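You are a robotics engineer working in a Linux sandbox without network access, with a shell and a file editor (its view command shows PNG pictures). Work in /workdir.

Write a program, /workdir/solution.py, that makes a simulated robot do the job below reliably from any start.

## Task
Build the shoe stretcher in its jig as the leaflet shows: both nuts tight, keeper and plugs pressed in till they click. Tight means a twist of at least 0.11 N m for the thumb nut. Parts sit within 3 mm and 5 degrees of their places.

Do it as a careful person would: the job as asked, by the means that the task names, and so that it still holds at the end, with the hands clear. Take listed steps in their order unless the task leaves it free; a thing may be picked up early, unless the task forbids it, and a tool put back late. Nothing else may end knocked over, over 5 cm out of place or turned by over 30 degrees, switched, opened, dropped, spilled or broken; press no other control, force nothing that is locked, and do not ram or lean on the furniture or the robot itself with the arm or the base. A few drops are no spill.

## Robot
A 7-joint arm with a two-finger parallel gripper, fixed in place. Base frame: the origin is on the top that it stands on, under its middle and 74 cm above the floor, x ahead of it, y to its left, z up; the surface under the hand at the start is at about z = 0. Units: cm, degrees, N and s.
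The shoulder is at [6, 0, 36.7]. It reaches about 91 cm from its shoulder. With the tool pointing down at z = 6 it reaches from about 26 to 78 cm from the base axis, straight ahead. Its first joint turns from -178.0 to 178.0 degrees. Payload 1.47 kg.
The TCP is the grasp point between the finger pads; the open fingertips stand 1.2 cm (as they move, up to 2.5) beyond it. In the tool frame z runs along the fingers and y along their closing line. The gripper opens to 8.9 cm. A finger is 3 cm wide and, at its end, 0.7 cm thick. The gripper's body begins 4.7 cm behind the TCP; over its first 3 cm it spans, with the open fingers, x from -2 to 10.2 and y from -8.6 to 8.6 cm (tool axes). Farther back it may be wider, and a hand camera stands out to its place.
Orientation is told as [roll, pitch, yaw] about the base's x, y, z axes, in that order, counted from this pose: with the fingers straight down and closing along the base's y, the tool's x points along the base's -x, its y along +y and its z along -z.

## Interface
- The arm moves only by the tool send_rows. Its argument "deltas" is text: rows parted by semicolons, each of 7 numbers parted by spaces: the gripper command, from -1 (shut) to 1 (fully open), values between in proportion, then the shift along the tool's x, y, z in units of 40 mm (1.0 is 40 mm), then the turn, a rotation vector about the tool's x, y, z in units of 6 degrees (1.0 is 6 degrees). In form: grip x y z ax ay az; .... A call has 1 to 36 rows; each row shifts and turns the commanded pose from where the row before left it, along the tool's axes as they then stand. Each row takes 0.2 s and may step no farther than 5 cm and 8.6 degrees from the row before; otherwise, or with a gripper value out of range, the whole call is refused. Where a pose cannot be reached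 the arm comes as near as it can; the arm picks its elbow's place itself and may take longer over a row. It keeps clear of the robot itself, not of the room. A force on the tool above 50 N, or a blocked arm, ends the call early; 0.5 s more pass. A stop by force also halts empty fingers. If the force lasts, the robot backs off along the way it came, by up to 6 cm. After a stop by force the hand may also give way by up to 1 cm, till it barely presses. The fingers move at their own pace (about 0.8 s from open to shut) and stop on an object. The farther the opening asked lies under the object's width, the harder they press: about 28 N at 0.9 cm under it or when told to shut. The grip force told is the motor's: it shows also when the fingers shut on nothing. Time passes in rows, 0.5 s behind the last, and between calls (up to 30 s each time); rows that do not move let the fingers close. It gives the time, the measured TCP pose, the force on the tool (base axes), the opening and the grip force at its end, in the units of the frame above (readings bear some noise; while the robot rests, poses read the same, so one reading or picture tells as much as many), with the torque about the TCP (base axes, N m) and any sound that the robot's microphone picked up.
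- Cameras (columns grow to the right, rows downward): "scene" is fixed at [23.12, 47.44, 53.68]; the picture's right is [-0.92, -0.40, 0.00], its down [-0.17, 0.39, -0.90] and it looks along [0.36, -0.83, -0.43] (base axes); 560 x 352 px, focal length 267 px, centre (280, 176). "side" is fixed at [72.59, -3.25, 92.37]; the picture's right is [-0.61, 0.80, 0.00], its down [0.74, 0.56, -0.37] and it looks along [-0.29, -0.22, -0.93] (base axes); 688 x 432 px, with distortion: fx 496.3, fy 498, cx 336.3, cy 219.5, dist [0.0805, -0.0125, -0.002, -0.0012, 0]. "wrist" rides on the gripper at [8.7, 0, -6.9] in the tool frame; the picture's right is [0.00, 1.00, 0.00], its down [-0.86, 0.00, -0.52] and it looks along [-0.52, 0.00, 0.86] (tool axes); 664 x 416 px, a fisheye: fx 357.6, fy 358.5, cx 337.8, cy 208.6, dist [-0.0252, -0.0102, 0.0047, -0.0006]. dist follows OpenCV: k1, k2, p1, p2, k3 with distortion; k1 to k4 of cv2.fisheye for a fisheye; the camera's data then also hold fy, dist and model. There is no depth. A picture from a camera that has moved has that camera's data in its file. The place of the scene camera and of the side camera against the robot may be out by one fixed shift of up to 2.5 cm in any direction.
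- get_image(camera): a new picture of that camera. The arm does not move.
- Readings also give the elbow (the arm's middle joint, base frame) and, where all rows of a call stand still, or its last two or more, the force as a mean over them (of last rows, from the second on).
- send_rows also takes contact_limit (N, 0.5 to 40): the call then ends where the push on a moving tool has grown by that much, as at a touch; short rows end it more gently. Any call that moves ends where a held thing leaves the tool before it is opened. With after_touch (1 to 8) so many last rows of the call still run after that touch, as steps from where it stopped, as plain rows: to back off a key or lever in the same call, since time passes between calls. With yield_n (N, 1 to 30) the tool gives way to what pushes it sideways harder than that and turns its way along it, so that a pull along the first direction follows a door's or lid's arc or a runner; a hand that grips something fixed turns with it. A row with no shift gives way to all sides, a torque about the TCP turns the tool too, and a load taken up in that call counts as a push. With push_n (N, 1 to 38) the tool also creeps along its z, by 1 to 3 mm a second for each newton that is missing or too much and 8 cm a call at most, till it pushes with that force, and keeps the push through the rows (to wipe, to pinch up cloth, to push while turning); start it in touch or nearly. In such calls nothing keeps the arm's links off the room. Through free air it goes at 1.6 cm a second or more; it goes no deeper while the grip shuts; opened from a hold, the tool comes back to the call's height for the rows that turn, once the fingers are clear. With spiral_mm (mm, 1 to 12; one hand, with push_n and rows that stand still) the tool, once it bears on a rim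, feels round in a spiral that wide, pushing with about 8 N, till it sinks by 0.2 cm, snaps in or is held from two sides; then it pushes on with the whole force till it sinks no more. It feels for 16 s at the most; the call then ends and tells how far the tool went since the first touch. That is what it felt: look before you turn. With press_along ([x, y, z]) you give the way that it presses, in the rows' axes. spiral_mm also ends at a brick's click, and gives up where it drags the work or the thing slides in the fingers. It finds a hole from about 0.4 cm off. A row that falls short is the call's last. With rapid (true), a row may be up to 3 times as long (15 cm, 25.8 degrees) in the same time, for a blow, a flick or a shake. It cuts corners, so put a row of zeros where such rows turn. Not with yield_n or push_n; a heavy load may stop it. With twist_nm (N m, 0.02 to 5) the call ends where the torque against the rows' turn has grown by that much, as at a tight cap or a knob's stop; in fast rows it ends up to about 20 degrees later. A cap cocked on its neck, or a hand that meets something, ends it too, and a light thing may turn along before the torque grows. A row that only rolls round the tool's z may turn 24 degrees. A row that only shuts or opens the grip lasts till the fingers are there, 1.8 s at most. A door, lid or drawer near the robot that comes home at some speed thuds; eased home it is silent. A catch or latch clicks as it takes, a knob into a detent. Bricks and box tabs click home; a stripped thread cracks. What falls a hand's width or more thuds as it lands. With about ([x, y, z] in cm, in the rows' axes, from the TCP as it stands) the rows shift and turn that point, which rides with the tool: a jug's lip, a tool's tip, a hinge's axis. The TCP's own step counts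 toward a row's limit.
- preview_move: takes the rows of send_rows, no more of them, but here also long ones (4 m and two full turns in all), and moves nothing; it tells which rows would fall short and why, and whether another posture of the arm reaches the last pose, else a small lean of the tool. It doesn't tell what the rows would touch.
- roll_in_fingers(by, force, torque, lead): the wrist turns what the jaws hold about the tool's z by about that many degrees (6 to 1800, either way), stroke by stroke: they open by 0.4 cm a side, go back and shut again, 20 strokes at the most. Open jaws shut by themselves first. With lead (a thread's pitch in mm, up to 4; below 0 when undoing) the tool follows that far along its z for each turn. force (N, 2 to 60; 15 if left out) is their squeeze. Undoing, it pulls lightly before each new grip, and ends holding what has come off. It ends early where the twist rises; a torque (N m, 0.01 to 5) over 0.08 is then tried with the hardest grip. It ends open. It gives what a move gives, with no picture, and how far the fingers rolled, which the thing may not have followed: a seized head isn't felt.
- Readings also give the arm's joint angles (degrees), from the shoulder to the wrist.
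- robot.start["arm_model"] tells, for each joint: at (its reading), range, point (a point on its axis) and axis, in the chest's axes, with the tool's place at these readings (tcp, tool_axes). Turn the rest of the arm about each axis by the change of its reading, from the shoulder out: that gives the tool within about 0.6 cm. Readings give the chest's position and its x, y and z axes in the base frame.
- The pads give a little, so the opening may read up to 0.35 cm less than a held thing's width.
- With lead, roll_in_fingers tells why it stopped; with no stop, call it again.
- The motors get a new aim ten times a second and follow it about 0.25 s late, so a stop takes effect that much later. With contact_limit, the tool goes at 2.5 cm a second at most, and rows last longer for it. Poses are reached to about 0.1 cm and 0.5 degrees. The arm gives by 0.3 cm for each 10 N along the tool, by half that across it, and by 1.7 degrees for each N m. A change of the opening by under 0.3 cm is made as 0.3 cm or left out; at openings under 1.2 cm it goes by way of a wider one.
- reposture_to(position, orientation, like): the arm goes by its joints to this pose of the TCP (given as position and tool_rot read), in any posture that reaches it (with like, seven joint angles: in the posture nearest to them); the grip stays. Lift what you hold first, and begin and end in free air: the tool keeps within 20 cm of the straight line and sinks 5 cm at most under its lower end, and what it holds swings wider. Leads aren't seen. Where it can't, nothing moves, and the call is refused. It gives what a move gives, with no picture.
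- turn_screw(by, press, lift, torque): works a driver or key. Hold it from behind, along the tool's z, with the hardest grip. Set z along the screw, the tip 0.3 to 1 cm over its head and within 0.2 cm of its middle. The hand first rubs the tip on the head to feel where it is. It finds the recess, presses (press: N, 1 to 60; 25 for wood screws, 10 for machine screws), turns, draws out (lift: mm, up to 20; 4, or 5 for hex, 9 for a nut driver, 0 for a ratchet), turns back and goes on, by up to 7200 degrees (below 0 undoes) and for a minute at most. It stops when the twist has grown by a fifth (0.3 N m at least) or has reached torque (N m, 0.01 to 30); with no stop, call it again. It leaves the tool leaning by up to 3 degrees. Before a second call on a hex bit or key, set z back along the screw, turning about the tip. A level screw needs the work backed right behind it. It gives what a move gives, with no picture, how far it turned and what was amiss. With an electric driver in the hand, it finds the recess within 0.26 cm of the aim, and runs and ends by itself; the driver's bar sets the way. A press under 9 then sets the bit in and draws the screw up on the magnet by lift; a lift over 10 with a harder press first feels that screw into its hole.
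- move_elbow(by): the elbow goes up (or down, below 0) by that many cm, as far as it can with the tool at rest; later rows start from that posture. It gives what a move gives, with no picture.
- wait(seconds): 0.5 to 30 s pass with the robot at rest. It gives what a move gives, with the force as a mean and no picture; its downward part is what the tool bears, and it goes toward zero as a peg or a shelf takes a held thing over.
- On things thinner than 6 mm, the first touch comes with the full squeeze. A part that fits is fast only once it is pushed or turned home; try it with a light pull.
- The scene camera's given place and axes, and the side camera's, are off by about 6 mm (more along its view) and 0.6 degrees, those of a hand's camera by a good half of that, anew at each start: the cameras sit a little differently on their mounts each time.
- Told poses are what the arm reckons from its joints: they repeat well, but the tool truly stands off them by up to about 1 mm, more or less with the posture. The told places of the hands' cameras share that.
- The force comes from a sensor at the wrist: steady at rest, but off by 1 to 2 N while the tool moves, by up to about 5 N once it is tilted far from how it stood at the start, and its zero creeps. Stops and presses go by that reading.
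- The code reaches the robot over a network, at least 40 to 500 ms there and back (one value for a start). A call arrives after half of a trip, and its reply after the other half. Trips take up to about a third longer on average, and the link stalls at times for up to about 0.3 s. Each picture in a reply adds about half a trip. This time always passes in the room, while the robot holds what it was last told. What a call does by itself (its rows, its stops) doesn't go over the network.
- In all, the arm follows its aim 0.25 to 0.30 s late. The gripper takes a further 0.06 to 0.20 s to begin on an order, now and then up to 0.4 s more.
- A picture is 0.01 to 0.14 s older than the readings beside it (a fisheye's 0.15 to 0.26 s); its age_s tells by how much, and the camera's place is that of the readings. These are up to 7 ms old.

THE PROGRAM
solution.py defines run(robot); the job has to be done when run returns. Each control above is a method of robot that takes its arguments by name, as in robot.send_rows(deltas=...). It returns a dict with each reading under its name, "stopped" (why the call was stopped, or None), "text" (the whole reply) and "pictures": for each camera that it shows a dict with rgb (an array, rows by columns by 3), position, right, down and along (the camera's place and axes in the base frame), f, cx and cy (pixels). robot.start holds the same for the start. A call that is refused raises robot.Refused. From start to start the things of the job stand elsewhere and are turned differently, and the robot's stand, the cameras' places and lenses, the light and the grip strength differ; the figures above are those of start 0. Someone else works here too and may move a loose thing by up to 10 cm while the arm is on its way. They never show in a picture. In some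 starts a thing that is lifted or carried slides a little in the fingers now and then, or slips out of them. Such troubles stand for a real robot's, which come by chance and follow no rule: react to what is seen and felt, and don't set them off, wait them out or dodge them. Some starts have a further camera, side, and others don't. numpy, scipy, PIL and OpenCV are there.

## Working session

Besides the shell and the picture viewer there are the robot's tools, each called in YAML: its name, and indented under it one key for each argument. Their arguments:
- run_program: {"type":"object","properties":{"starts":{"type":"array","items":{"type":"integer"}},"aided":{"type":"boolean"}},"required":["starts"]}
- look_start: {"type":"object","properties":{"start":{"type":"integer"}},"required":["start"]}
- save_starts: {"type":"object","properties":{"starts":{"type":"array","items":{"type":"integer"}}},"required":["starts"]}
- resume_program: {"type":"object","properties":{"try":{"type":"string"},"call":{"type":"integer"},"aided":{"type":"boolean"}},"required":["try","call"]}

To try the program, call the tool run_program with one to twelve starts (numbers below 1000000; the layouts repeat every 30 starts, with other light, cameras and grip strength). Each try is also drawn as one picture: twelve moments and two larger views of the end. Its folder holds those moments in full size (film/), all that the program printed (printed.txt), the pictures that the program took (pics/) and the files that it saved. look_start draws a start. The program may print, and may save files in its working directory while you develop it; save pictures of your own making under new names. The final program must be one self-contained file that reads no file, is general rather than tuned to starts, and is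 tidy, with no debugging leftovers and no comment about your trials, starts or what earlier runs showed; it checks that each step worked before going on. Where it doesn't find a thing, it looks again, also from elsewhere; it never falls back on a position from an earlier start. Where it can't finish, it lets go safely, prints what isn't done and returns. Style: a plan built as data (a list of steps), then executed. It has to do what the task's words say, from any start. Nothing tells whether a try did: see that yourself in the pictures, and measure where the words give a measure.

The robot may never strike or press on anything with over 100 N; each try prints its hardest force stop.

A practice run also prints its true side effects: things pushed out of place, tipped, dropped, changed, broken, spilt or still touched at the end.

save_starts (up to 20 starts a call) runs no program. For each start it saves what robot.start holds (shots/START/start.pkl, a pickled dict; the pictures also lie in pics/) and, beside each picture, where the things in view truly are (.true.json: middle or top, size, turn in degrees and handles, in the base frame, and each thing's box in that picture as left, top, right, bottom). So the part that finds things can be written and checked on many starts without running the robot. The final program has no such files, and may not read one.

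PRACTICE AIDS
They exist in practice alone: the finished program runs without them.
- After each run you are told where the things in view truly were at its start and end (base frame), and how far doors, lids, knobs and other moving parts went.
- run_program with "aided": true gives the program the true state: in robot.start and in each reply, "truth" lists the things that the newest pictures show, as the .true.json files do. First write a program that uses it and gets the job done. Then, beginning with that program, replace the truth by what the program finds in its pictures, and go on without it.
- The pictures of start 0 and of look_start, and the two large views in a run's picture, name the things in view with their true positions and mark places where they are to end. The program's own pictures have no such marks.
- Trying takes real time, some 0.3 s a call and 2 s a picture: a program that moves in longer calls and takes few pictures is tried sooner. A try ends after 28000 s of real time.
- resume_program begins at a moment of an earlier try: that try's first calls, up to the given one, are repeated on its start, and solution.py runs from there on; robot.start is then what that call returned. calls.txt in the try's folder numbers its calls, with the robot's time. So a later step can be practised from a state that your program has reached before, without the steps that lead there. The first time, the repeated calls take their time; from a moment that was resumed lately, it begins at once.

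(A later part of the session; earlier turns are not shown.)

```bash
cd /workdir/dev; sed -n 205,290p src/45_find.py; cat src/55_bench.py src/60_grasp.py
```

```text
            for row, mask in zip(gains, self.stamps(shape, poses, axes, distance, count)):
                row += weight * cv2.matchTemplate(values, mask, cv2.TM_CCORR)[at[:, 1], at[:, 0]]
        low = apply(poses, shape.points)[..., 2].min(1)[:, None] + shifts[:, 2]
        gains -= 0.4 * np.maximum(low - floor.at(self.centre + shifts, True) - 0.2, 0) + np.maximum(-low - 0.2, 0)
        best = gains.argmax(1)
        return shifted(poses, shifts[best]), gains[np.arange(len(poses)), best]


def crosses(faces, points, eye):
    """For each point, whether a convex piece with these faces stands between it and the eye."""
    out, slope = points @ faces[:, :3].T + faces[:, 3] + 0.025, unit(eye - points) @ faces[:, :3].T
    meet = -out / np.where(abs(slope) < 1e-6, 1e-6, slope)
    return np.where(slope < 0, meet, 0).max(1).clip(0) < np.where(slope > 0, meet, 99).min(1)


def contours(shape, T, views, heights):
    """The length of a pose's visible outlines and creases that the pictures show as edges, less what they don't."""
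    total = 0.0
    for view in views:
        rims = [piece[cv2.convexHull(np.float32(view.project(apply(T, piece))), returnPoints=False)[:, 0]] for piece, _ in shape.pieces]
        points, normals = (np.concatenate(part) for part in zip(*(spaced(rim, view.project(apply(T, rim)), 1.0)
                                                                  for rim in rims + shape.creases)))
        world = apply(T, points)
        shown = view.sees(world) & in_sight(heights, world + Z * 0.12, view.eye, 0.15)
        for faces in shape.faces:
            shown &= ~crosses(faces, points, apply(inv(T), view.eye))
        pixels = view.project(world[shown])
        cells = np.unique(np.rint(pixels / 1.5), axis=0, return_inverse=True, return_counts=True)
        values = view.read(view.layer('tones'), pixels[:, None] + np.arange(-3, 4)[:, None] * normals[shown][:, None])
        change = np.linalg.norm(values[:, 2:] - values[:, :-2], axis=2)
        ridge = change[:, 2] / np.maximum(change.max(1), 0.12)
        total += (np.clip(2.5 * ridge - 1.5, -1, 1) * np.minimum(1, 2 / cells[2][cells[1].ravel()])).sum() / view.scale(T[:3, 3])
    return total / len(views)


def attitudes(shape, fine):
    """Rotations in which a thing may lie, and for each whether it is one of its rests on a level floor."""
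    tilts = [(tilt, 0) for tilt in shape.rests]
    if fine and shape.round and shape.grips:
        tilts += [(tilt, 1) for tilt in (25, 45, 70, 115, 158) if tilt < max(shape.rests)]
    if fine and shape is KEEPER:
        tilts += [(tilt, lean) for tilt in (0, 25, 53, 90, 135, 180) for lean in (-22, 1, 22)]
    out = []
    for tilt, lean in tilts:
        level = tilt % 180 == 0 and abs(lean) < 2
        yaws = [0] if shape.round and level else np.arange(0, 180 if level else 360, 15 if fine else 24)
        out += [(turn(Z * rad(yaw)) @ turn(X * rad(lean)) @ turn(Y * rad(tilt)), lean == 0) for yaw in yaws]
    return np.array([rotation for rotation, _ in out]), np.array([rest for _, rest in out])


def unsupported(shape, T, floor):
    """How far a pose floats over the floor or sinks into it."""
    points = apply(T, shape.points)
    under = floor.at(points[:, None] + ring(0.25, 0, 6))
    return max((points[:, 2] - under.max(1)).min() - 0.1, 0) + max((under.min(1) - points[:, 2]).max() - 0.1, 0)


def levelled(shape, T, views, floor):
    """A pose that is all but upright on a level floor, refitted to stand on it; any other pose as it is."""
    under = floor.at(apply(T, shape.points))
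    if tilt_of(T) > rad(3) or np.ptp(under) > 0.05 or abs(T[2, 3] - under[0]) > 0.3:
        return T
    return fit(shape, flat(*T[:2, 3], under[0], yaw_of(T)), views, np.r_[1, 1, 0.01, 1e-3, 1e-3, 0.1], (0.2, 0.12))[0]


def settled(shape, T, floor):
    """A pose lowered or raised onto the floor, where that is level and near; one that is all but upright is made so."""
    if tilt_of(T) < rad(6) and shape.size < 3.5:
        T = flat(*apply(T, shape.centre), yaw_of(T)) @ pose(-shape.centre)
    points = apply(T, shape.points)
    under = floor.at(points[:, None] + ring(0.2, 0, 6))
    low, high = ((points[:, 2] - level).min() for level in (under.max(1), under.min(1)))
    return shifted(T, -Z * low) if high - low < 0.03 and abs(low) < 0.35 else shifted(T, Z * 0.08)


def find_small(shapes, point, views, scene, fine=False):
    """The shape and pose that best explain the patch of colour at a point, with the share of its outline that agrees."""
    found, floor = [], scene.floor
    for colour in {shape.colour for shape in shapes}:
        kin = [shape for shape in shapes if shape.colour == colour]
        size = max(shape.size for shape in kin)
        coarse, sharp = (Patches(views, colour, point, size, cell, scene) for cell in (0.14, 0.07))
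        for shape in kin if coarse.cuts else []:
            rotations, rests = attitudes(shape, fine)
            poses, gains = coarse.search(shape, rotations, floor)
            order = np.argsort(-gains - 0.02 * rests)
# ---------------------------------------------------------------- what is known of the bench

SMALL = {'red': [SLEEVE], 'steel': [LINK], 'brass': [NUT, KEEPER, SPACER], 'black': [PLUG, KNURLED_NUT]}
LEAST_SCORE = {HEEL: 4.8, TOES[1]: 4.4, TOES[-1]: 4.4}


@dataclass(eq=False)
class Thing:
    shape: Shape
    pose: np.ndarray
    score: float = 0.0
    fitted: bool = False
    home: bool = False

    @property
    def middle(self):
        return apply(self.pose, self.shape.centre)

    def pieces(self, but=()):
        return [apply(self.pose, piece) for k, (piece, _) in enumerate(self.shape.pieces) if k not in but]

    def distance(self, points):
        """How far points lie from the thing's box."""
        local, corners = apply(inv(self.pose), points), self.shape.points
        return np.linalg.norm(local - np.clip(local, corners.min(0), corners.max(0)), axis=-1)


class Bench:
    """The jig, the fixtures round it and the things that lie about."""

    def __init__(self, jig, board, leaflet):
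        self.jig, self.board, self.leaflet, self.things = jig, board, leaflet, []
        self.ground = Heights()
        self.ground.add(apply(jig, prism(JIG_OUTLINE, 0, JIG_TOP)))
        for pocket in POCKETS:
            self.ground.add(apply(jig, prism(pocket, 0, 0)), POCKET_FLOOR, sunk=True)
        for piece, _ in BOARD.pieces:
            self.ground.add(apply(board, piece))
        for hole in BOARD.holes:
            self.ground.add(apply(board, hole + ring(0.45, 0, 8)), 1.0, sunk=True)
        self.fixtures = self.ground.plus(robot_stand() + leaflet_steps(leaflet) + [apply(jig, piece) for piece in NEXT_JOB + [WALL]])

    @property
    def floor(self):
        """What a loose thing may rest on."""
        return self.ground.plus(piece for thing in self.things if thing.fitted for piece in thing.pieces())

    def heights(self, *without):
        return self.fixtures.plus(piece for thing in self.things if thing not in without for piece in thing.pieces())

    def exposed(self, thing):
        """A thing's shape with only those marks that no part fitted to it covers."""
        covers = [apply(inv(thing.pose) @ t.pose, t.shape.points) for t in self.things if t.fitted and t.shape not in LEAST_SCORE]

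        def free(point):
            return all(np.linalg.norm(points - point, axis=1).min() > 1.1 for points in covers)

        return replace(thing.shape, holes=[hole for hole in thing.shape.holes if free(hole)],
                       pieces=[(piece, colour if free(piece.mean(0)) else None) for piece, colour in thing.shape.pieces])

    def holds(self, points):
        """Whether points lie in this job's part of the bench."""
        x, y, _ = apply(inv(self.jig), points).T
        along, behind, _ = apply(inv(self.leaflet), points).T
        return (x > -48.5) & (x < 45.5) & (y > -33) & (y < 43) & ((behind < 0) | (abs(along) > 21))

    def loose(self, *shapes):
        return sorted((t for t in self.things if t.shape in shapes and not t.fitted), key=lambda t: -t.score)

    def on_jig(self):
        """The loose parts that lie on the jig or over it, the biggest first."""
        def over(thing):
            x, y, _ = apply(inv(self.jig) @ thing.pose, thing.shape.points).T
            return ((abs(x) < 16.8) & (abs(y) < 5.8)).any()

        return sorted((t for t in self.things if t.shape.grips and not t.fitted and over(t)), key=lambda t: -t.shape.size)

    def overlaps(self, point, but=None):
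        return any(thing.distance(point) < 0.25 for thing in self.things if thing is not but and thing.shape not in (SPINDLE, LINK))

    def scene(self, colour):
        """The surroundings in which to look for loose small things of a colour."""
        others = [thing for thing in self.things if thing.fitted or thing.shape not in SMALL[colour]]
        hidden = [piece for thing in others for piece, (_, own) in zip(thing.pieces(), thing.shape.pieces)
                  if own == colour or own == 'steel' and colour == 'black' or own and thing.shape is SPINDLE]
        return Scene(self.floor, self.heights(*(t for t in self.things if t.shape not in LEAST_SCORE)), hidden)

    def notice_big(self, views):
        """Adds the spindle, the toe halves and the heel block where they are not known and the pictures show them."""
        known = [thing.shape for thing in self.things]
        if not views:
            return
        if SPINDLE not in known:
            T, agreed = find_spindle(views, self.holds)
            if agreed > 0.35:
                self.things.append(Thing(SPINDLE, T, agreed))
        for shapes in ([toe for toe in TOES.values() if toe not in known], [HEEL] * (HEEL not in known)):
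            for score, shape, T in find_by_holes(shapes, views, self.floor, self.holds) if shapes else []:
                if score > LEAST_SCORE[shape] and not self.loose(shape) and not self.overlaps(apply(T, shape.centre)):
                    self.things.append(Thing(shape, T, score))

    def notice_small(self, views, centre=None, radius=np.inf, but=None):
        """Renews the loose small things round a centre from the pictures; without a centre, only adds to them."""
        def wanted(points):
            return self.holds(points) & (True if centre is None else np.linalg.norm((points - centre)[:, :2], axis=1) < radius)

        if not views:
            return
        if centre is not None:
            heights, eyes = self.heights(), np.array([view.eye for view in views])
            for thing in self.loose(*sum(SMALL.values(), [])):
                top = thing.middle + Z * 0.5
                if (thing is not but and wanted(top[None])[0] and all(view.sees(top + ring(1.2, 0, 4)).all() for view in views)
                        and in_sight(heights, top, eyes, 1.6).all()):
                    self.things.remove(thing)
        for colour, shapes in SMALL.items():
            for shape, T, agreed in spot_small(shapes, views, self.scene(colour), wanted):
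                middle = apply(T, shape.centre)
                if not self.overlaps(middle) and all(np.linalg.norm(t.middle - middle) > 1.3 for t in self.things):
                    self.things.append(Thing(shape, T, agreed))


# ---------------------------------------------------------------- choosing a grasp

SLIDES = (0, -0.6, 0.6, -1.15, 1.15)
STEEPEST = rad(76)
PLAYS = ((0.7, 0.0), (0.4, 0.4), (0.24, 1.0), (0.16, 2.0))


@dataclass
class Grasp:
    """The tool's poses, postures and openings where it takes a thing and where it lets go."""
    cost: float
    grip: Grip
    pick: np.ndarray
    q_pick: np.ndarray
    opening: float
    put: np.ndarray
    q_put: np.ndarray
    release: float
    drop: float


def pinches(grip, up):
    """Tool poses that take a grip, in the frame of a thing in which `up` is the vertical; and a cost for each."""
    if grip.around is None:
        closings = np.array([grip.across, -grip.across])
    else:
        level = np.cross(grip.around, up)
        first = unit(level) if np.linalg.norm(level) > 0.03 else Y
        closings = turn(rad(np.arange(0, 360, 15))[:, None] * grip.around) @ first
    closings = closings[(abs(closings @ up) < 0.55) & (abs(closings[:, 2]) < 0.95)]
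    y = np.repeat(closings, 72, 0)
    pitch = np.tile(rad(np.arange(0, 360, 5)), len(closings))[:, None]
    down = unit(y * y[:, 2:] - Z)
    z = np.cos(pitch) * down + np.sin(pitch) * np.cross(y, down)
    axes = np.stack([np.cross(y, z), y, z], -1)[z @ up < -0.3]
    offsets = np.array([(slide, 0, depth - tip_depth(grip.width)) for depth in grip.depths for slide in SLIDES])
    costs = 1.2 * abs(offsets[:, 0]) + 1.5 * abs(offsets[0, 2] - offsets[:, 2]) + grip.rough
    tools = pose(np.array(grip.centre) + offsets @ np.swapaxes(axes, 1, 2), axes[:, None])
    return tools.reshape(-1, 4, 4), np.tile(costs, len(axes))


def lean_cost(ups):
    """From the vertical in the tool's frame: grows as the tool leans, and faster as its closing line leaves the level."""
    return (np.arccos(np.clip(-ups[..., 2], -1, 1)) / rad(40)) ** 2 + (ups[..., 1] / 0.3) ** 2


def level_costs(poses, holds, width, lean):
    """For each hold: its least lean cost at one of a thing's poses; infinite if it leans too far or dips into the table."""
    rows = np.unique(poses[:, 2].round(3), axis=0)[:, None, None] @ holds
    tips = np.c_[box((-1.5, 1.5), (-width / 2 - 0.7, width / 2 + 0.7), [tip_depth(width)]), np.ones(4)]
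    free = ((rows[:, :, 0] @ tips.T).min(-1) > 0.12) & (rows[:, :, 0, 2] < -np.cos(lean))
    return np.where(free, lean_cost(rows[:, :, 0]), np.inf).min(0)


def widest_play(tools, grip, open_heights, shut_heights):
    """For each tool pose: the widest opening at which the fingers are free, and its cost, infinite if there is none."""
    openings, costs = np.zeros(len(tools)), np.full(len(tools), np.inf)
    left = np.flatnonzero(shut_heights.room(apply(tools, finger_points(grip.width + 0.3, grip.width + 0.1))) > 0.12)
    for play, cost in PLAYS:
        opening = max(grip.width + 2 * play, 1.3)
        free = np.minimum(open_heights.room(apply(tools[left], finger_points(opening))),
                          shut_heights.room(apply(tools[left], finger_points(opening, grip.width + 0.3)))) > 0.12
        openings[left[free]], costs[left[free]] = opening, cost
        left = left[~free]
    return openings, costs


def arm_cost(chain, tools, width, heights):
    """For each tool pose: the posture, and its cost, infinite where the arm can't take it or meets something."""
    q, reached = chain.solve(tools)
    reached &= chain.solve(shifted(tools, Z * 6.0), q, 8)[1]
    room = np.minimum(heights.room(apply(tools, body_points(width + 1.0)), True),
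                      heights.room(link_points(chain.forward(q)[1]), True) - 0.5)
    costs = np.maximum(2 - room, 0) + 2 * np.maximum(abs(q[:, 6]) - rad(140), 0) + 8 * np.maximum(q[:, 3] - rad(155), 0)
    return q, np.where(reached & (room > 0.4), costs, np.inf)


def choose_grasp(chain, heights, thing, goals, rough=False, drop=0.0, lean=STEEPEST):
    """The best grasp that takes a thing to one of the goal poses, among `heights` that leave the thing out; or None.

    The hand may let go `drop` above the goal, and lean by up to `lean` there.
    """
    best, whole = None, heights.plus(thing.pieces())
    for grip in (grip for grip in thing.shape.grips if rough or not grip.rough):
        holds, costs = pinches(grip, thing.pose[2, :3])
        costs = (costs + 0.6 * level_costs(thing.pose[None], holds, grip.width, STEEPEST)
                 + (0.6 if rough else 2.0) * level_costs(goals, holds, grip.width, lean))
        order, rest = np.argsort(costs)[:np.isfinite(costs).sum()], heights.plus(thing.pieces(grip.pieces))
        for first in range(0, len(order), 150):
            batch = order[first:first + 150]
            if best and costs[batch[0]] > best.cost:
                break
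            picks = thing.pose @ holds[batch]
            openings, total = widest_play(picks, grip, whole, rest)
            free = np.flatnonzero(np.isfinite(total))
            if not len(free):
                continue
            q, strain = arm_cost(chain, picks[free], grip.width, whole)
            total = total[free] + costs[batch[free]] + strain
            for k in np.argsort(total):
                if total[k] < (best.cost if best else np.inf):
                    puts = goals @ holds[batch[free[k]]]
                    leaning = lean_cost(puts[:, 2])
                    puts = puts[leaning < leaning.min() + 0.3]
                    releases, extra = widest_play(shifted(puts, Z * drop), grip, heights, heights)
                    fit_in = np.flatnonzero(np.isfinite(extra))
                    if not len(fit_in):
                        continue
                    q_put, strain = arm_cost(chain, puts[fit_in], grip.width, heights)
                    extra = 0.5 * extra[fit_in] + strain + 0.05 * abs(q_put - q[k]).sum(1)
                    m = extra.argmin()
                    if total[k] + extra[m] < (best.cost if best else np.inf):
                        best = Grasp(total[k] + extra[m], grip, picks[free[k]], q[k], openings[free[k]],
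                                     puts[fit_in[m]], q_put[m], releases[fit_in[m]], drop)
    return best


def choose_push(chain, heights, point, along):
    """The pose and posture in which the shut fingertips press down on a point, lying along a line if they can."""
    yaw, pitch, roll = (v.ravel() for v in np.meshgrid(HEADINGS, rad([0, -15, 15, -30, 30]), rad([0, -12, 12, -24, 24])))
    axes = hand_axes(yaw, pitch, roll)
    tips = np.c_[1.5 * np.sign(-axes[:, 2, 0].round(3)), 0.7 * np.sign(-axes[:, 2, 1].round(3)), np.full(len(yaw), tip_depth(0))]
    tools = pose(point - (axes @ tips[..., None])[..., 0], axes)
    q, costs = arm_cost(chain, tools, 0.0, heights)
    costs += 3 * abs(pitch) + 2 * abs(roll) + 0.3 * abs(axes[:, :, 1] @ along) + 0.1 * abs(q[:, 6])
    costs[heights.room(apply(tools, finger_points(0))) < 0.15] = np.inf
    if not np.isfinite(costs.min()):
        raise Trouble('no way to press')
    return tools[costs.argmin()], q[costs.argmin()]


def equivalents(shape, T):
    """All poses in which a shape fills the same place as at T."""
    spins = [flat(0, 0, 0, yaw) for yaw in rad(np.arange(0, 360, 15))] if shape.round else [np.eye(4)]
    return np.array([T @ spin @ flip for spin in spins for flip in shape.alike])


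def nearest_like(shape, seat, T):
    """Of the poses in which a shape fills the seat, the one that is turned least from T."""
    poses = [seat @ flip for flip in shape.alike]
    if shape.round:
        poses = [P @ flat(0, 0, 0, yaw_of(inv(P) @ T)) for P in poses]
    return min(poses, key=lambda P: gap(P, T)[1])


def resting(shape, tilt, yaws):
    """Poses in which a shape rests on the plane z = 0 with its centre over the origin."""
    rotations = turn(yaws[:, None] * Z) @ turn(Y * rad(tilt))
    return pose(-(rotations @ shape.centre) * (1, 1, 0) - Z * (shape.points @ rotations[0, 2]).min(), rotations)


def lay_bys(bench, thing, tilt, shoulder):
    """Poses on free stretches of the table, within easy reach, where a thing can wait."""
    heights = bench.heights(thing)
    heights.add(apply(bench.jig, box((-22, 19), (-8, 8), [1])))
    room = Heights(cells=cv2.distanceTransform(np.uint8(heights.cells < 0.05), cv2.DIST_L2, 5) * Heights.CELL)
    edge = thing.shape.size + 3
    spots = apply(bench.jig, box(np.arange(edge - 50, 42, 2.0), np.arange(edge - 35, 20, 2.0), [0]))
    radius = np.linalg.norm((spots - shoulder)[:, :2], axis=1)
    usual = 0.12 * np.maximum(abs(radius - 50) - 6, 0) + 0.02 * np.linalg.norm(spots - thing.middle, axis=1)
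    goals = []
    for T in resting(thing.shape, tilt, rad(np.arange(0, 360, 30))):
        free = room.at(spots[:, None] + apply(T, thing.shape.points[::3])).min(1)
        costs = np.where((free > 2.0) & (radius > 30) & (radius < 68), usual + 0.35 * np.maximum(7 - free, 0), np.inf)
        order = np.argsort(costs)[:60]
        goals += [shifted(T, spots[k]) for k in order[thinned(spots[order], 6.0)[:3]] if np.isfinite(costs[k])]
    return np.array([like for goal in goals for like in equivalents(thing.shape, goal)])
```

```bash
cd /workdir/dev; cat src/70_eye.py; cat debug.py; cat t_insp.py
```

```text
# ---------------------------------------------------------------- looking for things

HEADINGS = rad(np.arange(0, 360, 15))
SEARCH_SPOTS = [(-25, 8), (0, 8), (25, 8), (22, -17), (-24, -16), (-32, 28), (32, 28), (0, -19), (-44, 4), (0, 18)]


class Scout:
    """Takes pictures with the hand's camera and keeps the bench's record up to date."""

    def __init__(self, hand):
        self.hand, self.bench = hand, None

    def peer(self, point, heights, distances, slants, others=()):
        """A picture of a point, from the first distance and slant if possible, and from another side than `others`."""
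        hand = self.hand
        tools = np.concatenate([hand.camera_poses(point, distance, rad(slants), HEADINGS) for distance in distances])
        costs = np.repeat(0.25 * np.arange(len(distances)), len(tools) // len(distances))
        costs += np.tile(0.3 * np.arange(len(slants)), len(tools) // len(slants))
        eyes = apply(tools, [CAMERA_MOUNT[:3, 3]])[:, 0]
        for other in others:
            along = unit(eyes - point) @ unit(other.eye - point)
            costs += 4 * np.maximum(along - np.cos(rad(1.1 * slants[0] + 10)), 0)
        q, reached = hand.chain.solve(tools)
        costs += 0.08 * abs(q - hand.joints).sum(1) + 2.0 * ~in_sight(heights, point, eyes, 1.6) + 2 * np.maximum(abs(q[:, 6]) - 2.5, 0)
        costs += 2 * np.maximum(-q[:, 1], 0)
        free = np.flatnonzero(reached)
        free = free[hand.clearance(tools[free], q[free], heights, FULL_OPENING) > 1.5] if len(free) else free
        for k in free[np.argsort(costs[free])][:6]:
            if hand.route(tools[k], q[k], heights, 1.0) is not None:
                hand.travel(tools[k], q[k], heights, FULL_OPENING)
                return hand.look()
        return None

    def pictures(self, point, count, distances, slants, heights=None):
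        views, heights = [], heights or self.bench.heights()
        for _ in range(count):
            view = self.peer(point, heights, distances, slants, views)
            views += [view] if view else []
        return views

    def overview(self, point, heights=None):
        return self.pictures(point, 1, (43, 48, 36), (0, 10, 20, 30, 40, 50), heights)

    def survey(self):
        """Finds the jig, the board and the leaflet, sets the camera right, and notes what lies about."""
        hand, unknown = self.hand, Heights(27.5).plus(robot_stand())
        hand.rise(max(32 - hand.pose[2, 3], 0.5))
        views, jig, ahead = [], None, hand.chain.azimuth(hand.pose)
        for swing in (0, -0.8, 0.8, -1.6, 1.6, 0.4, -0.4):
            if jig is None:
                views += self.overview(hand.chain.shoulder * (1, 1, 0) + 45 * turn(Z * (ahead + swing))[:, 0], unknown)
                jig = spot_jig(views)
        if jig is None:
            raise Trouble('the jig is not to be seen')
        unknown.add(apply(jig, WALL))
        for x, y in SEARCH_SPOTS[:3]:
            views += self.overview(apply(jig, (x, y, 0)), unknown)
        jig = calibrate(views, jig, hand.lens)
        board = find_fixture(BOARD, jig, views, np.arange(0, 14, 0.7), np.arange(12, 19, 0.5))
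        leaflet = find_fixture(LEAFLET, jig, views, np.arange(-12, 8, 1.0), np.arange(20, 30, 0.5))
        if board is None or leaflet is None:
            raise Trouble('the parts board or the leaflet is not to be seen')
        cautious = Bench(jig, board, leaflet).fixtures
        cautious.cells = np.maximum(cautious.cells, 5.5)
        close = self.pictures(apply(jig, (0, 0, JIG_TOP)), 2, (21, 24, 28), (20, 10, 30), cautious)
        views += close
        jig = calibrate(views, jig, hand.lens)
        self.bench = Bench(jig, board, leaflet)
        self.bench.notice_big(views)
        self.bench.notice_small(views)

    def inspect(self, thing):
        """Measures a loose thing from close by and tells whether it is there; forgets it if not."""
        bench, point = self.bench, thing.middle

        def near(points):
            return thing.distance(points) < 2.5

        if thing.shape is SPINDLE:
            views = self.pictures(point, 2, (24, 28, 34), (30, 20, 40, 50))
            T, score = find_spindle(views, near) if views else (None, 0)
            shape, found = SPINDLE, score > 0.35
        elif thing.shape in LEAST_SCORE:
            views = self.pictures(point, 2, (20, 24, 30), (25, 15, 35, 45, 55))
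            kin = [HEEL] if thing.shape is HEEL else list(TOES.values())
            score, shape, T = (views and find_by_holes(kin, views, bench.floor, near) or [(0, thing.shape, None)])[0]
            found = score > LEAST_SCORE[shape]
        else:
            slants = (30, 20, 40, 50) if thing.shape is LINK else (57, 48, 38, 28)
            views = self.pictures(point, 2, (16, 19, 23, 28), slants)
            colour = thing.shape.colour
            shape, T, score = find_small(SMALL[colour], point, views, bench.scene(colour), fine=True)
            found = score > 0.4 and not bench.overlaps(apply(T, shape.centre), but=thing)
        if found:
            T = levelled(shape, T, views, bench.floor) if shape in LEAST_SCORE else settled(shape, T, bench.floor)
            thing.shape, thing.pose, thing.score = shape, T, score
        else:
            bench.things.remove(thing)
        if views:
            bench.notice_small(views, point, thing.shape.size + 5, but=thing)
        return found

    def find(self, shape, choose):
        """A loose thing of this shape, freshly measured. Looks about until it has one."""
        bench, spots = self.bench, [apply(self.bench.jig, (x, y, 0)) for x, y in SEARCH_SPOTS[3:] + SEARCH_SPOTS]
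        doubted = []
        while spots:
            known = [t for t in bench.loose(shape) if all(np.linalg.norm(t.middle - p) > 1.0 for p in doubted[:-3])]
            if known and len(doubted) < 12:
                thing = choose(known)
                point = thing.middle
                if self.inspect(thing) and thing.shape is shape:
                    return thing
                doubted.append(point)
                spots.insert(0, point * (1, 1, 0))
            views = self.overview(spots.pop(0))
            if views:
                bench.notice_big(views)
                bench.notice_small(views)
        raise Trouble('no %s to be found' % shape.name)




# ================================================================ DEV ONLY
import pickle, time, traceback, functools, os
np.set_printoptions(precision=2, suppress=True, linewidth=200)
LOG = open('log.txt', 'w'); DATA = dict(views=[], events=[]); STATE = dict(b=None, calls=0, depth=0, t0=time.process_time())
def log(*a): print('  ' * STATE['depth'] + ' '.join(str(x) for x in a), file=LOG, flush=True)
def show_pose(T):
    b = STATE['b'].scout.bench
    P = T if b is None else inv(b.jig) @ T
    return '%s y%.1f t%.1f' % (P[:3, 3], np.degrees(yaw_of(P)), np.degrees(tilt_of(P)))
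def brief(x):
    if isinstance(x, np.ndarray): return show_pose(x) if x.shape == (4, 4) else str(x) if x.size < 8 else 'arr%s' % (x.shape,)
    if isinstance(x, Thing): return '<%s %s s%.2f>' % (x.shape.name, show_pose(x.pose), x.score)
    if isinstance(x, (Shape, Step)): return x.name
    if isinstance(x, View): return 'v%d' % x.index
    if isinstance(x, Grasp): return '<grasp c%.2f w%.1f open %.1f/%.1f lean %.0f/%.0f q%s>' % (x.cost, x.grip.width, x.opening, x.release, 180 - np.degrees(tilt_of(x.pick)), 180 - np.degrees(tilt_of(x.put)), np.degrees(x.q_pick).round())
    if isinstance(x, (list, tuple)): return '(' + ', '.join(brief(v) for v in x) + ')'
    if isinstance(x, (float, np.floating)): return '%.2f' % x
    if isinstance(x, (str, int, bool, type(None), np.bool_)): return str(x)
    return ''
def traced(owner, name, dump=False):
    f = owner[name] if isinstance(owner, dict) else getattr(owner, name)
    @functools.wraps(f)
    def g(*a, **k):
        name == 'choose_grasp' or log('>', name, *[brief(x) if not isinstance(x, (Grasp, np.ndarray)) else '' for x in a], '[call %d, t %.0f]' % (STATE['calls'], STATE['b'].hand.reply['clock']))
        if dump:
            b = STATE['b'].bench
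            DATA['events'].append(dict(name=name, view=len(DATA['views']), things=[(t.shape.name, t.shape is TOES[-1], t.pose.copy(), t.fitted, t in a) for t in b.things], jig=b.jig, board=b.board, leaflet=b.leaflet))
        STATE['depth'] += 1
        try: r = f(*a, **k)
        except Trouble as e: log('TROUBLE', e); raise
        finally: STATE['depth'] -= 1
        if name in ('inspect', 'choose_grasp', 'screw', 'press'): log('<', name, brief(r), *[brief(x) + truth_of(x) for x in a if isinstance(x, Thing) and name == 'inspect'])
        return r
    owner.__setitem__(name, g) if isinstance(owner, dict) else setattr(owner, name, g)
def truth_of(t):
    if not STATE.get('truth'): return ''
    c = apply(t.pose, (t.shape.points.min(0) + t.shape.points.max(0)) / 2)
    u = min(STATE['truth'], key=lambda u: np.linalg.norm(c - u['centre']))
    return ' TRUE %s d%s dyaw %.1f tilt %s' % (u['name'], c - u['centre'], np.degrees(wrap(yaw_of(t.pose) - rad(u['yaw']))), u['tilt'])
_look = Hand.look
def look(self):
    v = _look(self); v.index = len(DATA['views']); d = STATE['last']; STATE['truth'] = d.get('truth')
    p = dict(d['pictures']['wrist']); p['rgb'] = cv2.imencode('.png', np.uint8(p['rgb']))[1]
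    DATA['views'].append(dict(tag='', pic=p, hand=v.hand, opening=v.opening, truth=d.get('truth'), joints=self.joints))
    log('view', v.index, 'q', np.degrees(self.joints).round())
    return v
Hand.look = look
_fit = fit
def fit(shape, T, views, *a, **k):
    r = _fit(shape, T, views, *a, **k)
    import sys
    if sys._getframe(1).f_code.co_name not in ('find_small', 'find_by_holes', 'find_spindle', 'fit_spindle', 'levelled', '<listcomp>'):
        log('fit', shape.name, brief(views), 'moved', apply(r[0], shape.centre) - apply(T, shape.centre), np.degrees(turn_of(r[0][:3, :3] @ T[:3, :3].T)), 'agreed %.2f' % r[1], '->', show_pose(r[0]), truth_of(Thing(shape, r[0])).replace(' TRUE ', 'T ') if sys._getframe(1).f_code.co_name != '<genexpr>' else '')
        DATA['events'].append(dict(name='fit', shape=shape.name, right=shape.name == 'toe half' and shape.centre[1] > 0, views=[v.index for v in views], before=T, after=r[0], by=sys._getframe(1).f_code.co_name))
    return r
class Spy:
    def __init__(self, robot): self.r = robot; self.start = robot.start; self.Refused = robot.Refused
    def __getattr__(self, name):
        def call(**k):
            STATE['calls'] += 1; d = STATE['last'] = getattr(self.r, name)(**k)
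            opts = {a: b for a, b in k.items() if a not in ('deltas', 'press_along')}
            extra = [key for key in d if key not in ('position', 'tool_rot', 'ft_force', 'wrist_torque', 'width', 'finger_force', 'joint angles', 'elbow', 'clock', 'stopped', 'text', 'pictures', 'truth', 'chest position', 'chest axes', 'mean force', 'stops so far') and 'joints allow' not in key and 'stopped in' not in key]
            if name != 'get_image' and (opts or d.get('stopped') or extra):
                log('#%d' % STATE['calls'], name, opts if name != 'reposture_to' else '', 'p%s q%s F%s M%s w%.2f' % (d['position'], np.int32(d['joint angles']), d['ft_force'], d['wrist_torque'], d['width']), (d['stopped'] or '').replace("the force on the tool changed by as much as was asked; the commanded pose now lies on the row's line, as far along as the tool got", 'TOUCH').replace('; the commanded pose is now the measured one', ''), {x: d[x] for x in extra} or '',
                    *[l for l in d['text'].splitlines() if l.split(':')[0] not in d and l.strip() and l != d['stopped'] and 'joints allow' not in l])
            return d
        return call
for n in ('take', 'put_aside', 'recover', 'set_down'): traced(Handler, n)
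for n in ('insert', 'press', 'screw', 'check', 'do'): traced(Builder, n)
def after(owner, name, tell):
    f = getattr(owner, name)
    def g(self, *a, **k):
        r = f(self, *a, **k); tell(self, r, *a); return r
    setattr(owner, name, g)
after(Hand, 'touch', lambda h, r, goal, *a: log('touch', r, h.pose[:3, 3] - goal[:3, 3]))
after(Hand, 'feel_round', lambda h, r: log('spiral', h.pose[:3, 3] - STATE['b'].grasp.put[:3, 3]))
after(Hand, 'bear_down', lambda h, r, most, floor: log('pushed %.0f N clicked %s over floor %.2f' % (r[0], h.clicked, r[1][2] - floor) if most > 20 else 'leaned %.0f N %s' % (r[0], r[1] - STATE['b'].put[:3, 3])))
after(Handler, 'look_in_hand', lambda b, r: log('in hand', truth_of(Thing(b.thing.shape, b.hand.pose @ b.held))))
_tap = Builder.tap_in
def tap_in(self, step, put): self.put = put; return _tap(self, step, put)
Builder.tap_in = tap_in
traced(Scout, 'inspect', True); traced(Scout, 'survey'); traced(globals(), 'choose_grasp')
_fit_jig = fit_jig
def fit_jig(views, jig, *a):
    r = _fit_jig(views, jig, *a); log('jig moved', r[:2, 3] - jig[:2, 3], np.degrees(wrap(yaw_of(r) - yaw_of(jig))).round(2)); return r
_init = Builder.__init__
def init(self, robot): _init(self, robot); STATE['b'] = self
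Builder.__init__ = init
for n in ('notice_big', 'notice_small'):
    def wrapn(f, n=n):
        def g(self, *a, **k):
            before = list(self.things); f(self, *a, **k)
            for t in before:
                if t not in self.things: log(n, '-', brief(t))
            for t in self.things:
                if t not in before: log(n, '+', brief(t), truth_of(t) if len(a[0]) < 3 else '')
        return g
    setattr(Bench, n, wrapn(getattr(Bench, n)))
_run = globals().get('main', run)
def run(robot):
    try: _run(Spy(robot))
    except Exception: traceback.print_exc(file=LOG); print('CRASH', traceback.format_exc().splitlines()[-1])
    b = STATE['b']; DATA.update(mount=b.hand.lens.mount, gains=b.hand.lens.gains, arm={k: robot.start[k] for k in ('arm_model', 'chest position')})
    if b.bench: DATA.update(jig=b.bench.jig, board=b.bench.board, leaflet=b.bench.leaflet)
    pickle.dump(DATA, open('data.pkl', 'wb')); log('end calls %d views %d clock %.0f cpu %.0f' % (STATE['calls'], len(DATA['views']), b.hand.reply['clock'], time.process_time() - STATE['t0']))
# t_insp.py RUNGLOB... : replays the close looks at small things against the truth
exec(open('/workdir/dev/ld.py').read())
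from multiprocessing import Pool
NAMES={'plug':'bunion plug','thumb nut':'thumb nut','keeper':'brass keeper','toe link':'toe link'}
def one(run):
    vs,d=reload(run); out=[]; seen=set()
    for e in d['events']:
        if e['name']!='inspect': continue
        b,me=rebench(d,e); k=e['view']
        if me is None or me.shape.name not in NAMES or k+2>len(vs): continue
        views=vs[k:k+2]; T=[t for v in views for t in v.raw['truth'] or [] if t['name'] in NAMES.values() and np.linalg.norm((me.middle-t['centre'])[:2])<1.8 and SHAPES[[n for n in NAMES if NAMES[n]==t['name']][0]].colour==me.shape.colour]
        if T and any(x.fitted and np.linalg.norm(x.middle-T[0]['centre'])<.8 for x in b.things): T=[]
        key=(tuple(T[0]['centre']) if T else tuple(me.middle.round(-1)),tuple(views[0].eye.round(-1)))
        if key in seen: continue
        seen.add(key); sh,P,ok=close_look(b,me,views)
        if not T: out.append((run,k,'false' if ok else 'none',0,0,'%s %s'%(sh.name,apply(inv(b.jig)@P,sh.centre).round(1)) if ok else '')); continue
        t=T[0]
        if not ok: out.append((run,k,'missed',0,0,'%s t%d'%(t['name'],t['tilt']))); continue
        c=apply(P,(sh.points.min(0)+sh.points.max(0))/2); tl=np.degrees(tilt_of(P)); dt=abs(tl-t['tilt'])
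        if sh is NUT or sh is LINK: dt=min(dt,abs(180-tl-t['tilt']))
        dp=np.linalg.norm(c-t['centre']); bad=NAMES.get(sh.name)!=t['name'] or dt>14 or dp>.35
        out.append((run,k,'bad' if bad else 'ok',dp,dt,'%s t%d true %s t%d d%s'%(sh.name,tl,t['name'],t['tilt'],(c-t['centre']).round(2))))
    return out
def close_look(b,me,views):
    s=Scout.__new__(Scout); s.bench=b; s.pictures=lambda *a:views; b.notice_small=lambda *a,**k:None; s.dismissed=[]
    ok=s.inspect(me); return me.shape,me.pose,ok
runs=sorted(os.path.basename(os.path.dirname(p)) for g in sys.argv[1:] for p in glob.glob(f'/workdir/runs/{g}*/data.pkl'))
R=[x for o in Pool(2).map(one,runs,1) for x in o]
for r in R:
    if r[2] not in('ok','none'): print(r[0],r[1],r[2],r[5])
from collections import Counter
print(Counter(r[2] for r in R),'mean dp %.3f dt %.1f'%tuple(np.mean([r[3:5] for r in R if r[2]=='ok'],0)))
```

```bash
cd /workdir/dev; cat src/80_build.py
```

```text
# ---------------------------------------------------------------- the plan

@dataclass
class Step:
    """One part to fit. `seat` gives its place from the poses of the `carriers`: the jig or earlier steps' parts.

    Heights over the seat: the part meets its guides at `entry` and is safely in them at `caught`.
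    The fingers must have room at one of `drops`, the lower the better.
    """
    name: str
    shape: Shape
    carriers: tuple
    seat: callable
    finish: str
    entry: float
    caught: float
    drops: tuple = (0.0,)


def at(x, y, z):
    return lambda carrier: flat(*apply(carrier, (x, y, z)), yaw_of(carrier))


def spindle_seat(left, right, heel):
    middle = (apply(left, TOES[1].holes[1]) + apply(right, TOES[-1].holes[1])) / 2
    ahead = middle - heel[:3, 3]
    return flat(*middle[:2], POCKET_FLOOR + 3.38, math.atan2(ahead[1], ahead[0])) @ flat(-9.97, 0)


def link_seat(left, right):
    a, b = apply(left, (5.55, -0.5, 2.78)), apply(right, (5.55, 0.5, 2.78))
    return flat(*(a + b) / 2, math.atan2(b[0] - a[0], a[1] - b[1]))


JIG, LEFT, RIGHT, BACK = 'jig', 'left toe half', 'right toe half', 'heel block'
PLAN = [
    Step(LEFT, TOES[1], (JIG,), at(6.75, 2.7, POCKET_FLOOR), 'lay', 0.4, 0.24),
    Step(RIGHT, TOES[-1], (JIG,), at(6.75, -2.7, POCKET_FLOOR), 'lay', 0.4, 0.24),
    Step(BACK, HEEL, (JIG,), at(-12.78, 0, POCKET_FLOOR), 'lay', 0.4, 0.24),
    Step('spindle', SPINDLE, (LEFT, RIGHT, BACK), spindle_seat, 'lay', 2.7, 0.35),
    Step('keeper', KEEPER, (BACK,), at(0.9, 0, 3.72), 'press', 0.95, 0.7, (-0.08, 0.4)),
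    Step('toe link', LINK, (LEFT, RIGHT), link_seat, 'lay', 1.55, 0.9, (0.4,)),
    Step('left nut', NUT, (LEFT,), at(5.55, -0.5, 3.18), 'screw', 1.15, 0.75, (0.35,)),
    Step('right nut', NUT, (RIGHT,), at(5.55, 0.5, 3.18), 'screw', 1.15, 0.75, (0.35,)),
    Step('left instep plug', PLUG, (LEFT,), at(-3.03, -0.49, 3.3), 'press', 0.9, 0.72, (-0.14, 0.35)),
    Step('right instep plug', PLUG, (RIGHT,), at(-3.03, 0.49, 3.3), 'press', 0.9, 0.72, (-0.14, 0.35)),
    Step('left front plug', PLUG, (LEFT,), at(2.17, -0.1, 1.9), 'press', 0.9, 0.72, (-0.14, 0.35)),
    Step('right front plug', PLUG, (RIGHT,), at(2.17, 0.1, 1.9), 'press', 0.9, 0.72, (-0.14, 0.35)),
]
ATTEMPTS = 7
TAPS = box(*[np.linspace(-0.48, 0.48, 25)] * 2, [0])
TAP_PUSH, TAP_REACH = 11.0, 0.12
HARDEST_PUSH = 44.0
NUT_TORQUE, NUT_LEAD, NUT_TRAVEL = 0.18, 0.75, 0.45


# ---------------------------------------------------------------- handling things

def squared(held, grip):
    """A thing's pose in the tool's frame once the jaws have centred it and turned it square to them."""
    if grip.around is None:
        across = held[:3, :3] @ grip.across
        swing = np.cross(across, Y * np.sign(across[1]))
    else:
        around = held[:3, :3] @ grip.around
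        swing = np.cross(around, unit(around * (1, 0, 1)))
    centre = apply(held, grip.centre)
    return pose(centre * (1, 0, 1), turn(swing)) @ shifted(held, -centre)


class Handler:
    """Picks things up and sets them down. `held` is the pose of `thing` in the tool's frame."""

    def __init__(self, robot):
        self.hand = Hand(robot)
        self.scout = Scout(self.hand)
        self.thing = self.grasp = self.held = None
        self.troubled = []

    @property
    def bench(self):
        return self.scout.bench

    def troubles_at(self, thing):
        return sum(np.linalg.norm(thing.middle - point) < 1.5 for point in self.troubled)

    def take(self, thing, grasp):
        hand, shape, self.thing, self.grasp = self.hand, thing.shape, thing, grasp
        hand.travel(shifted(grasp.pick, Z * 3.0), grasp.q_pick, self.bench.heights(), grasp.opening)
        seen, agreed = fit(shape, thing.pose, [hand.look()], np.r_[0.06, 0.06, 0.02, 0.002, 0.002, 0.005], (0.3, 0.2, 0.12))
        if agreed < 0.3 and not self.troubles_at(thing):
            raise Trouble('the %s is no longer where it was' % shape.name)
        if agreed >= 0.3:
            grasp.pick, thing.pose = seen @ inv(thing.pose) @ grasp.pick, seen
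        hand.follow([shifted(grasp.pick, Z * 1.5)], 1.0)
        if not hand.follow([grasp.pick], 0.5, contact_limit=6) and gap(hand.pose, grasp.pick)[0] > 0.15:
            raise Trouble('the fingers do not come down round the %s' % shape.name)
        hand.set_opening(0)
        if not -0.55 < hand.opening - grasp.grip.width < 0.25:
            hand.set_opening(grasp.opening)
            raise Trouble('the fingers missed the %s' % shape.name)
        self.held = squared(inv(hand.pose) @ thing.pose, grasp.grip)
        hand.load, hand.gripped = apply(self.held, shape.points), hand.opening
        hand.rise(2.0, 1.0)

    def look_in_hand(self):
        """Measures the held thing, which may have slid in the fingers; gives the picture, with the thing left out."""
        view, shape = self.hand.look(), self.thing.shape
        swing = 0.005 if shape.size > 3.5 else 0.03
        firm, slid = (fit(shape, view.hand @ self.held, [view], spread, reaches, view.hand[:3, :3]) for spread, reaches in (
            (np.r_[0.05, 0.02, 0.05, 0.003, swing, 0.003], (0.3, 0.2, 0.12)),
            (np.r_[0.25, 0.02, 0.4, 0.003, 0.2, 0.003], (0.9, 0.6, 0.4, 0.3, 0.2, 0.12))))
        T = slid[0] if slid[1] > firm[1] + 0.1 else firm[0]
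        self.held = inv(view.hand) @ T
        self.hand.load = apply(self.held, shape.points)
        view.cover([apply(T, piece) for piece, _ in shape.pieces])
        return view

    def let_go(self, opening):
        self.thing.pose = self.hand.pose @ self.held
        self.hand.set_opening(opening)

    def set_down(self, put, q, opening):
        self.hand.travel(shifted(put, Z * 1.8), q, self.bench.heights(self.thing))
        self.hand.touch(shifted(put, -Z * 0.25), 4)
        self.let_go(opening)
        self.hand.rise(3.0)

    def put_aside(self, thing, next_grasp=None):
        """Lays a freshly measured thing on the free table, more upright if it can, and so that `next_grasp` is a good one."""
        chain, heights, now = self.hand.chain, self.bench.heights(thing), np.degrees(tilt_of(thing.pose))
        for tilt in [tilt for tilt in thing.shape.lays if tilt < now - 20] + [min(thing.shape.rests, key=lambda rest: abs(rest - now))]:
            goals, choices = lay_bys(self.bench, thing, tilt, chain.shoulder), []
            while len(goals) and len(choices) < 7:
                grasp = choose_grasp(chain, heights, thing, goals, rough=True)
                if grasp is None:
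                    break
                goal = grasp.put @ inv(grasp.pick) @ thing.pose
                later = getattr(next_grasp(goal), 'cost', 99.0) if next_grasp and tilt < 60 else 0.0
                choices.append((grasp.cost + later, grasp))
                axis = 2 if thing.shape.round else 0
                goals = goals[(goals[:, :3, axis] @ goal[:3, axis] < 0.95) & (later > 2.0)]
            if choices:
                grasp = min(choices, key=lambda choice: choice[0])[1]
                self.take(thing, grasp)
                return self.set_down(grasp.put, grasp.q_put, grasp.release)
        self.thing = thing
        raise Trouble('no way to take the %s' % thing.shape.name)

    def free_hand(self):
        """Puts what the hand holds back where it came from, or else down where it is, and lifts the hand."""
        hand = self.hand
        try:
            hand.rise(3.5)
            if hand.gripped:
                self.set_down(self.grasp.pick, self.grasp.q_pick, self.grasp.opening)
        except Trouble:
            if hand.gripped:
                hand.gripped = 0.0
                hand.touch(shifted(hand.aim, -Z * hand.aim[2, 3]), 4)
                self.let_go(hand.opening + 0.8)
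                hand.rise(3.5)

    def recover(self):
        """After a trouble: frees the hand, forgets where the thing in work was, and looks round for it."""
        self.free_hand()
        bench, thing, self.thing = self.bench, self.thing, None
        if thing and thing in bench.things and not thing.fitted:
            self.troubled.append(thing.middle)
            bench.things.remove(thing)
            spot = self.hand.pose[:3, 3] * (1, 1, 0)
            views = self.scout.pictures(spot, 2, (30, 36, 43), (25, 15, 35, 45))
            bench.notice_big(views)
            bench.notice_small(views, spot, 12)


# ---------------------------------------------------------------- doing the steps

class Builder(Handler):
    """Carries out the plan's steps. `fitted` holds each step's part from when it is in its guides."""

    def __init__(self, robot):
        super().__init__(robot)
        self.fitted = {}

    def seat(self, step):
        return step.seat(*(self.bench.jig if name == JIG else self.fitted[name].pose for name in step.carriers))

    def remeasure(self, names, views, shift):
        """Refines the poses of the jig or of wooden parts in their pockets, which may have moved by about `shift`."""
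        for name in names:
            if name == JIG:
                self.bench.jig = fit_jig(views, self.bench.jig, (0.2, 0.12))
            else:
                part = self.fitted[name]
                T = fit(self.bench.exposed(part), part.pose, views, shift * np.r_[1, 1, 0.7, 1e-3, 1e-3, 0.06], (0.3, 0.2, 0.12))[0]
                part.pose = flat(*T[:2, 3], POCKET_FLOOR, yaw_of(T))

    def grasp_for(self, step, thing, *ignored):
        heights, goals = self.bench.heights(thing, *ignored), equivalents(step.shape, self.seat(step))
        grasps = [choose_grasp(self.hand.chain, heights, thing, goals, drop=drop, lean=rad(40)) for drop in step.drops]
        return min(filter(None, grasps), key=lambda grasp: grasp.cost + 1.5 * grasp.drop, default=None)

    def litter(self, step):
        """Loose parts that are in a step's way: all that lie on the jig while the big parts go in, later those on the seat."""
        seat = Thing(step.shape, self.seat(step))
        return [thing for thing in self.bench.on_jig() if thing.shape is not step.shape and self.troubles_at(thing) < 2
                and (step.shape.size > 3.5 or seat.distance(thing.middle) < thing.shape.size)]

    def prepare(self, step):
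        """Clears what is in the way and brings the step's part where it can be taken; gives the part and the grasp."""
        bench = self.bench
        for _ in range(12):
            litter = self.litter(step)
            if litter:
                if self.scout.inspect(litter[0]) and litter[0] in self.litter(step):
                    self.put_aside(litter[0])
                continue
            thing = self.scout.find(step.shape, lambda things: min(things, key=self.troubles_at))
            grasp = self.grasp_for(step, thing)
            if grasp:
                return thing, grasp
            others = [t for t in bench.things if t.shape.grips and not t.fitted and t is not thing]
            grasp = self.grasp_for(step, thing, *others)
            if grasp:
                fingers = apply(np.array([grasp.pick, grasp.put]), finger_points(grasp.opening)).reshape(-1, 3)
                thing = min(others, key=lambda t: t.distance(fingers).min())
                if self.scout.inspect(thing):
                    self.put_aside(thing)
            else:
                self.put_aside(thing, lambda goal: self.grasp_for(step, Thing(thing.shape, goal), thing))
        raise Trouble('the %s cannot be got at' % step.name)

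    def slide_in(self, step, put):
        """Lowers a big part, and feels round with it if it stops short; tells whether it is in its guides."""
        hand = self.hand
        hand.follow([shifted(put, Z * (step.entry + 0.45))], 1.0)
        hand.touch(shifted(put, -Z * 0.25))
        if hand.pose[2, 3] - put[2, 3] > step.caught:
            hand.feel_round()
        return hand.pose[2, 3] - put[2, 3] < step.caught + 0.05

    def tap_in(self, step, put):
        """Pushes a small part down at the likeliest spot round its place, then at the next, till it sinks into its guides."""
        hand, touches, ends = self.hand, [], []
        nearby = np.linalg.norm(TAPS[:, None] - TAPS, axis=2) < TAP_REACH + 0.03
        sunk, safe = 0.0, step.caught - 0.1
        for _ in range(12):
            chance = np.exp(-0.5 * (TAPS ** 2).sum(1) / 0.16 ** 2)
            for end in ends:
                chance[np.linalg.norm((TAPS - end)[:, :2], axis=1) < TAP_REACH] *= 10 if end[2] < sunk else 0.1
            spot = shifted(put, TAPS[(nearby @ chance).argmax()])
            hand.follow([shifted(spot, Z * (max(touches, default=step.entry) + 0.4))], 0.5)
            hand.touch(shifted(spot, -Z * 0.25), step=0.15)
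            touches.append(hand.pose[2, 3] - put[2, 3])
            if not safe < touches[-1] < step.entry + 0.5:
                return touches[-1] <= safe
            ends.append(hand.bear_down(TAP_PUSH, put[2, 3] + safe)[1] - put[:3, 3])
            sunk = max(np.percentile(touches, 70) - 0.55 * (step.entry - step.caught), safe)
            if ends[-1][2] < sunk or hand.clicked:
                return True
            hand.rise(0.5)
        return False

    def insert(self, step):
        """Brings the held part into its guides; gives the tool's pose for the part in its seat."""
        hand, put = self.hand, self.grasp.put
        hand.travel(shifted(put, Z * (step.entry + 1.6)), self.grasp.q_put, self.bench.heights(self.thing))
        for _ in range(3):
            self.remeasure(step.carriers, [self.look_in_hand()], 0.08)
            put = nearest_like(step.shape, self.seat(step), hand.pose @ self.held) @ inv(self.held)
            if gap(put, self.grasp.put)[1] > rad(25):
                raise Trouble('the %s has turned in the fingers' % step.name)
            hand.follow([shifted(put, Z * (step.entry + 1.0))], 1.0)
            if (self.slide_in if step.shape.size > 3.5 else self.tap_in)(step, put):
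                return put
            hand.rise(0.6)
            hand.follow([shifted(put, Z * (step.entry + 2.2))], 1.0)
        raise Trouble('the %s does not go into its place' % step.name)

    def place(self, step):
        """Fetches a step's part and leaves it in its guides, pressed in if that is asked and the fingers have room."""
        self.take(*self.prepare(step))
        put = self.insert(step)
        if step.finish == 'press':
            self.hand.bear_down(HARDEST_PUSH, put[2, 3] + self.grasp.drop - 0.02)
        self.let_go(self.grasp.release)
        self.thing.fitted, self.fitted[step.name] = True, self.thing
        self.thing.home = step.finish == 'lay' or step.finish == 'press' and self.hand.clicked
        self.hand.rise(3.0)

    def press(self, step, part):
        """Presses a part that stands in its holes with the shut fingertips; tells whether it is felt to be home."""
        hand, seat = self.hand, self.seat(step)
        top = np.r_[part.middle[:2], seat[2, 3] + step.shape.points[:, 2].max()]
        tool, q = choose_push(hand.chain, self.bench.heights(part), top, seat[:3, 1])
        hand.travel(shifted(tool, Z * 2.4), q, self.bench.heights())
        hand.set_opening(0)
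        hand.touch(shifted(tool, -Z * 0.35))
        load, reached = hand.bear_down(HARDEST_PUSH, tool[2, 3] - 0.4)
        home = hand.clicked or load > HARDEST_PUSH - 5 and reached[2] - tool[2, 3] < 0.12
        hand.rise(3.0)
        return home

    def screw(self, step, part):
        """Runs a nut that stands on its stud down, and tells whether it is tight."""
        hand, seat, grip = self.hand, self.seat(step), NUT.grips[0]
        height = np.clip(part.middle[2] - 0.5 - seat[2, 3], 0, NUT_TRAVEL)
        point = np.r_[part.middle[:2], seat[2, 3] + 0.2 + tip_depth(grip.width)]
        tools = pose(point, hand_axes(HEADINGS))
        q, costs = arm_cost(hand.chain, tools, grip.width, self.bench.heights())
        best = (costs + abs(q[:, 6])).argmin()
        hand.travel(shifted(tools[best], Z * 3.0), q[best], self.bench.heights(), grip.width + 1.2)
        stops = 0
        for _ in range(7):
            upright = pose(point + Z * height, hand_axes(yaw_of(hand.pose @ pose(rotation=DOWN))))
            hand.follow([upright], 0.5, contact_limit=6)
            rolled, tight = hand.roll(720, NUT_TORQUE, NUT_LEAD)
            height = max(height - 0.1 * NUT_LEAD * rolled / 360, 0)
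            stops = stops + 1 if tight and rolled < 30 else int(tight)
            if stops == 2 or not (rolled or tight):
                break
        hand.rise(3.0)
        hand.unwind()
        return stops == 2

    def check(self, step):
        """Looks at a step's part, and raises Trouble unless it is home in its seat."""
        part, views = self.fitted[step.name], []
        wooden, fast = step.shape in LEAST_SCORE, part.home and step.finish != 'lay'
        for distances, slants in (((18, 22, 27), (35, 25, 45)), ((24, 28, 32), (45, 20, 55))):
            views += self.scout.pictures(part.middle, 2, np.add(distances, step.shape.size / 2), slants)
            self.remeasure([name for name in step.carriers if name != JIG], views, 0.15)
            seat = nearest_like(step.shape, self.seat(step), part.pose)
            T, agreed = fit(step.shape, seat, views, np.r_[0.5, 0.5, 0.5, [0.02 if step.shape.size > 3.5 else 0.1] * 3])
            off, angle = apply(T, step.shape.centre) - apply(seat, step.shape.centre), gap(T, seat)[1]
            guided = agreed > 0.45 and np.linalg.norm(off[:2]) < 0.3 and angle < rad(4 if step.finish == 'lay' else 15)
            if guided and off[2] < 0.27 and part.home:
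                part.pose = flat(*T[:2, 3], POCKET_FLOOR, yaw_of(T)) if wooden else seat
                return
            if guided and not part.home:
                break
        if fast and not guided:
            return
        part.pose, part.home, self.thing = T, False, part
        if not guided or step.finish == 'lay':
            part.fitted = False
            del self.fitted[step.name]
        raise Trouble('the %s is not home' % step.name)

    def do(self, step):
        if step.name not in self.fitted:
            self.place(step)
        part = self.fitted[step.name]
        if not part.home:
            part.home = {'press': self.press, 'screw': self.screw}[step.finish](step, part)
        self.check(step)

    def persist(self, action):
        """Tries an action until it works; gives the last trouble if it never does."""
        for _ in range(ATTEMPTS):
            try:
                return action()
            except (Trouble, self.hand.robot.Refused) as trouble:
                last = trouble
            with suppress(Trouble, self.hand.robot.Refused):
                self.recover()
        return last


def run(robot):
    builder, left = Builder(robot), list(PLAN)
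    trouble = builder.persist(builder.scout.survey)
    while left and not trouble:
        trouble = builder.persist(lambda: builder.do(left[0]))
        left = left if trouble else left[1:]
    builder.free_hand()
    builder.hand.rise(6.0)
    if trouble:
        print('Stopped: %s. Not done: %s.' % (trouble, ', '.join(step.name for step in left)))
    else:
        print('The shoe stretcher is built.')
```

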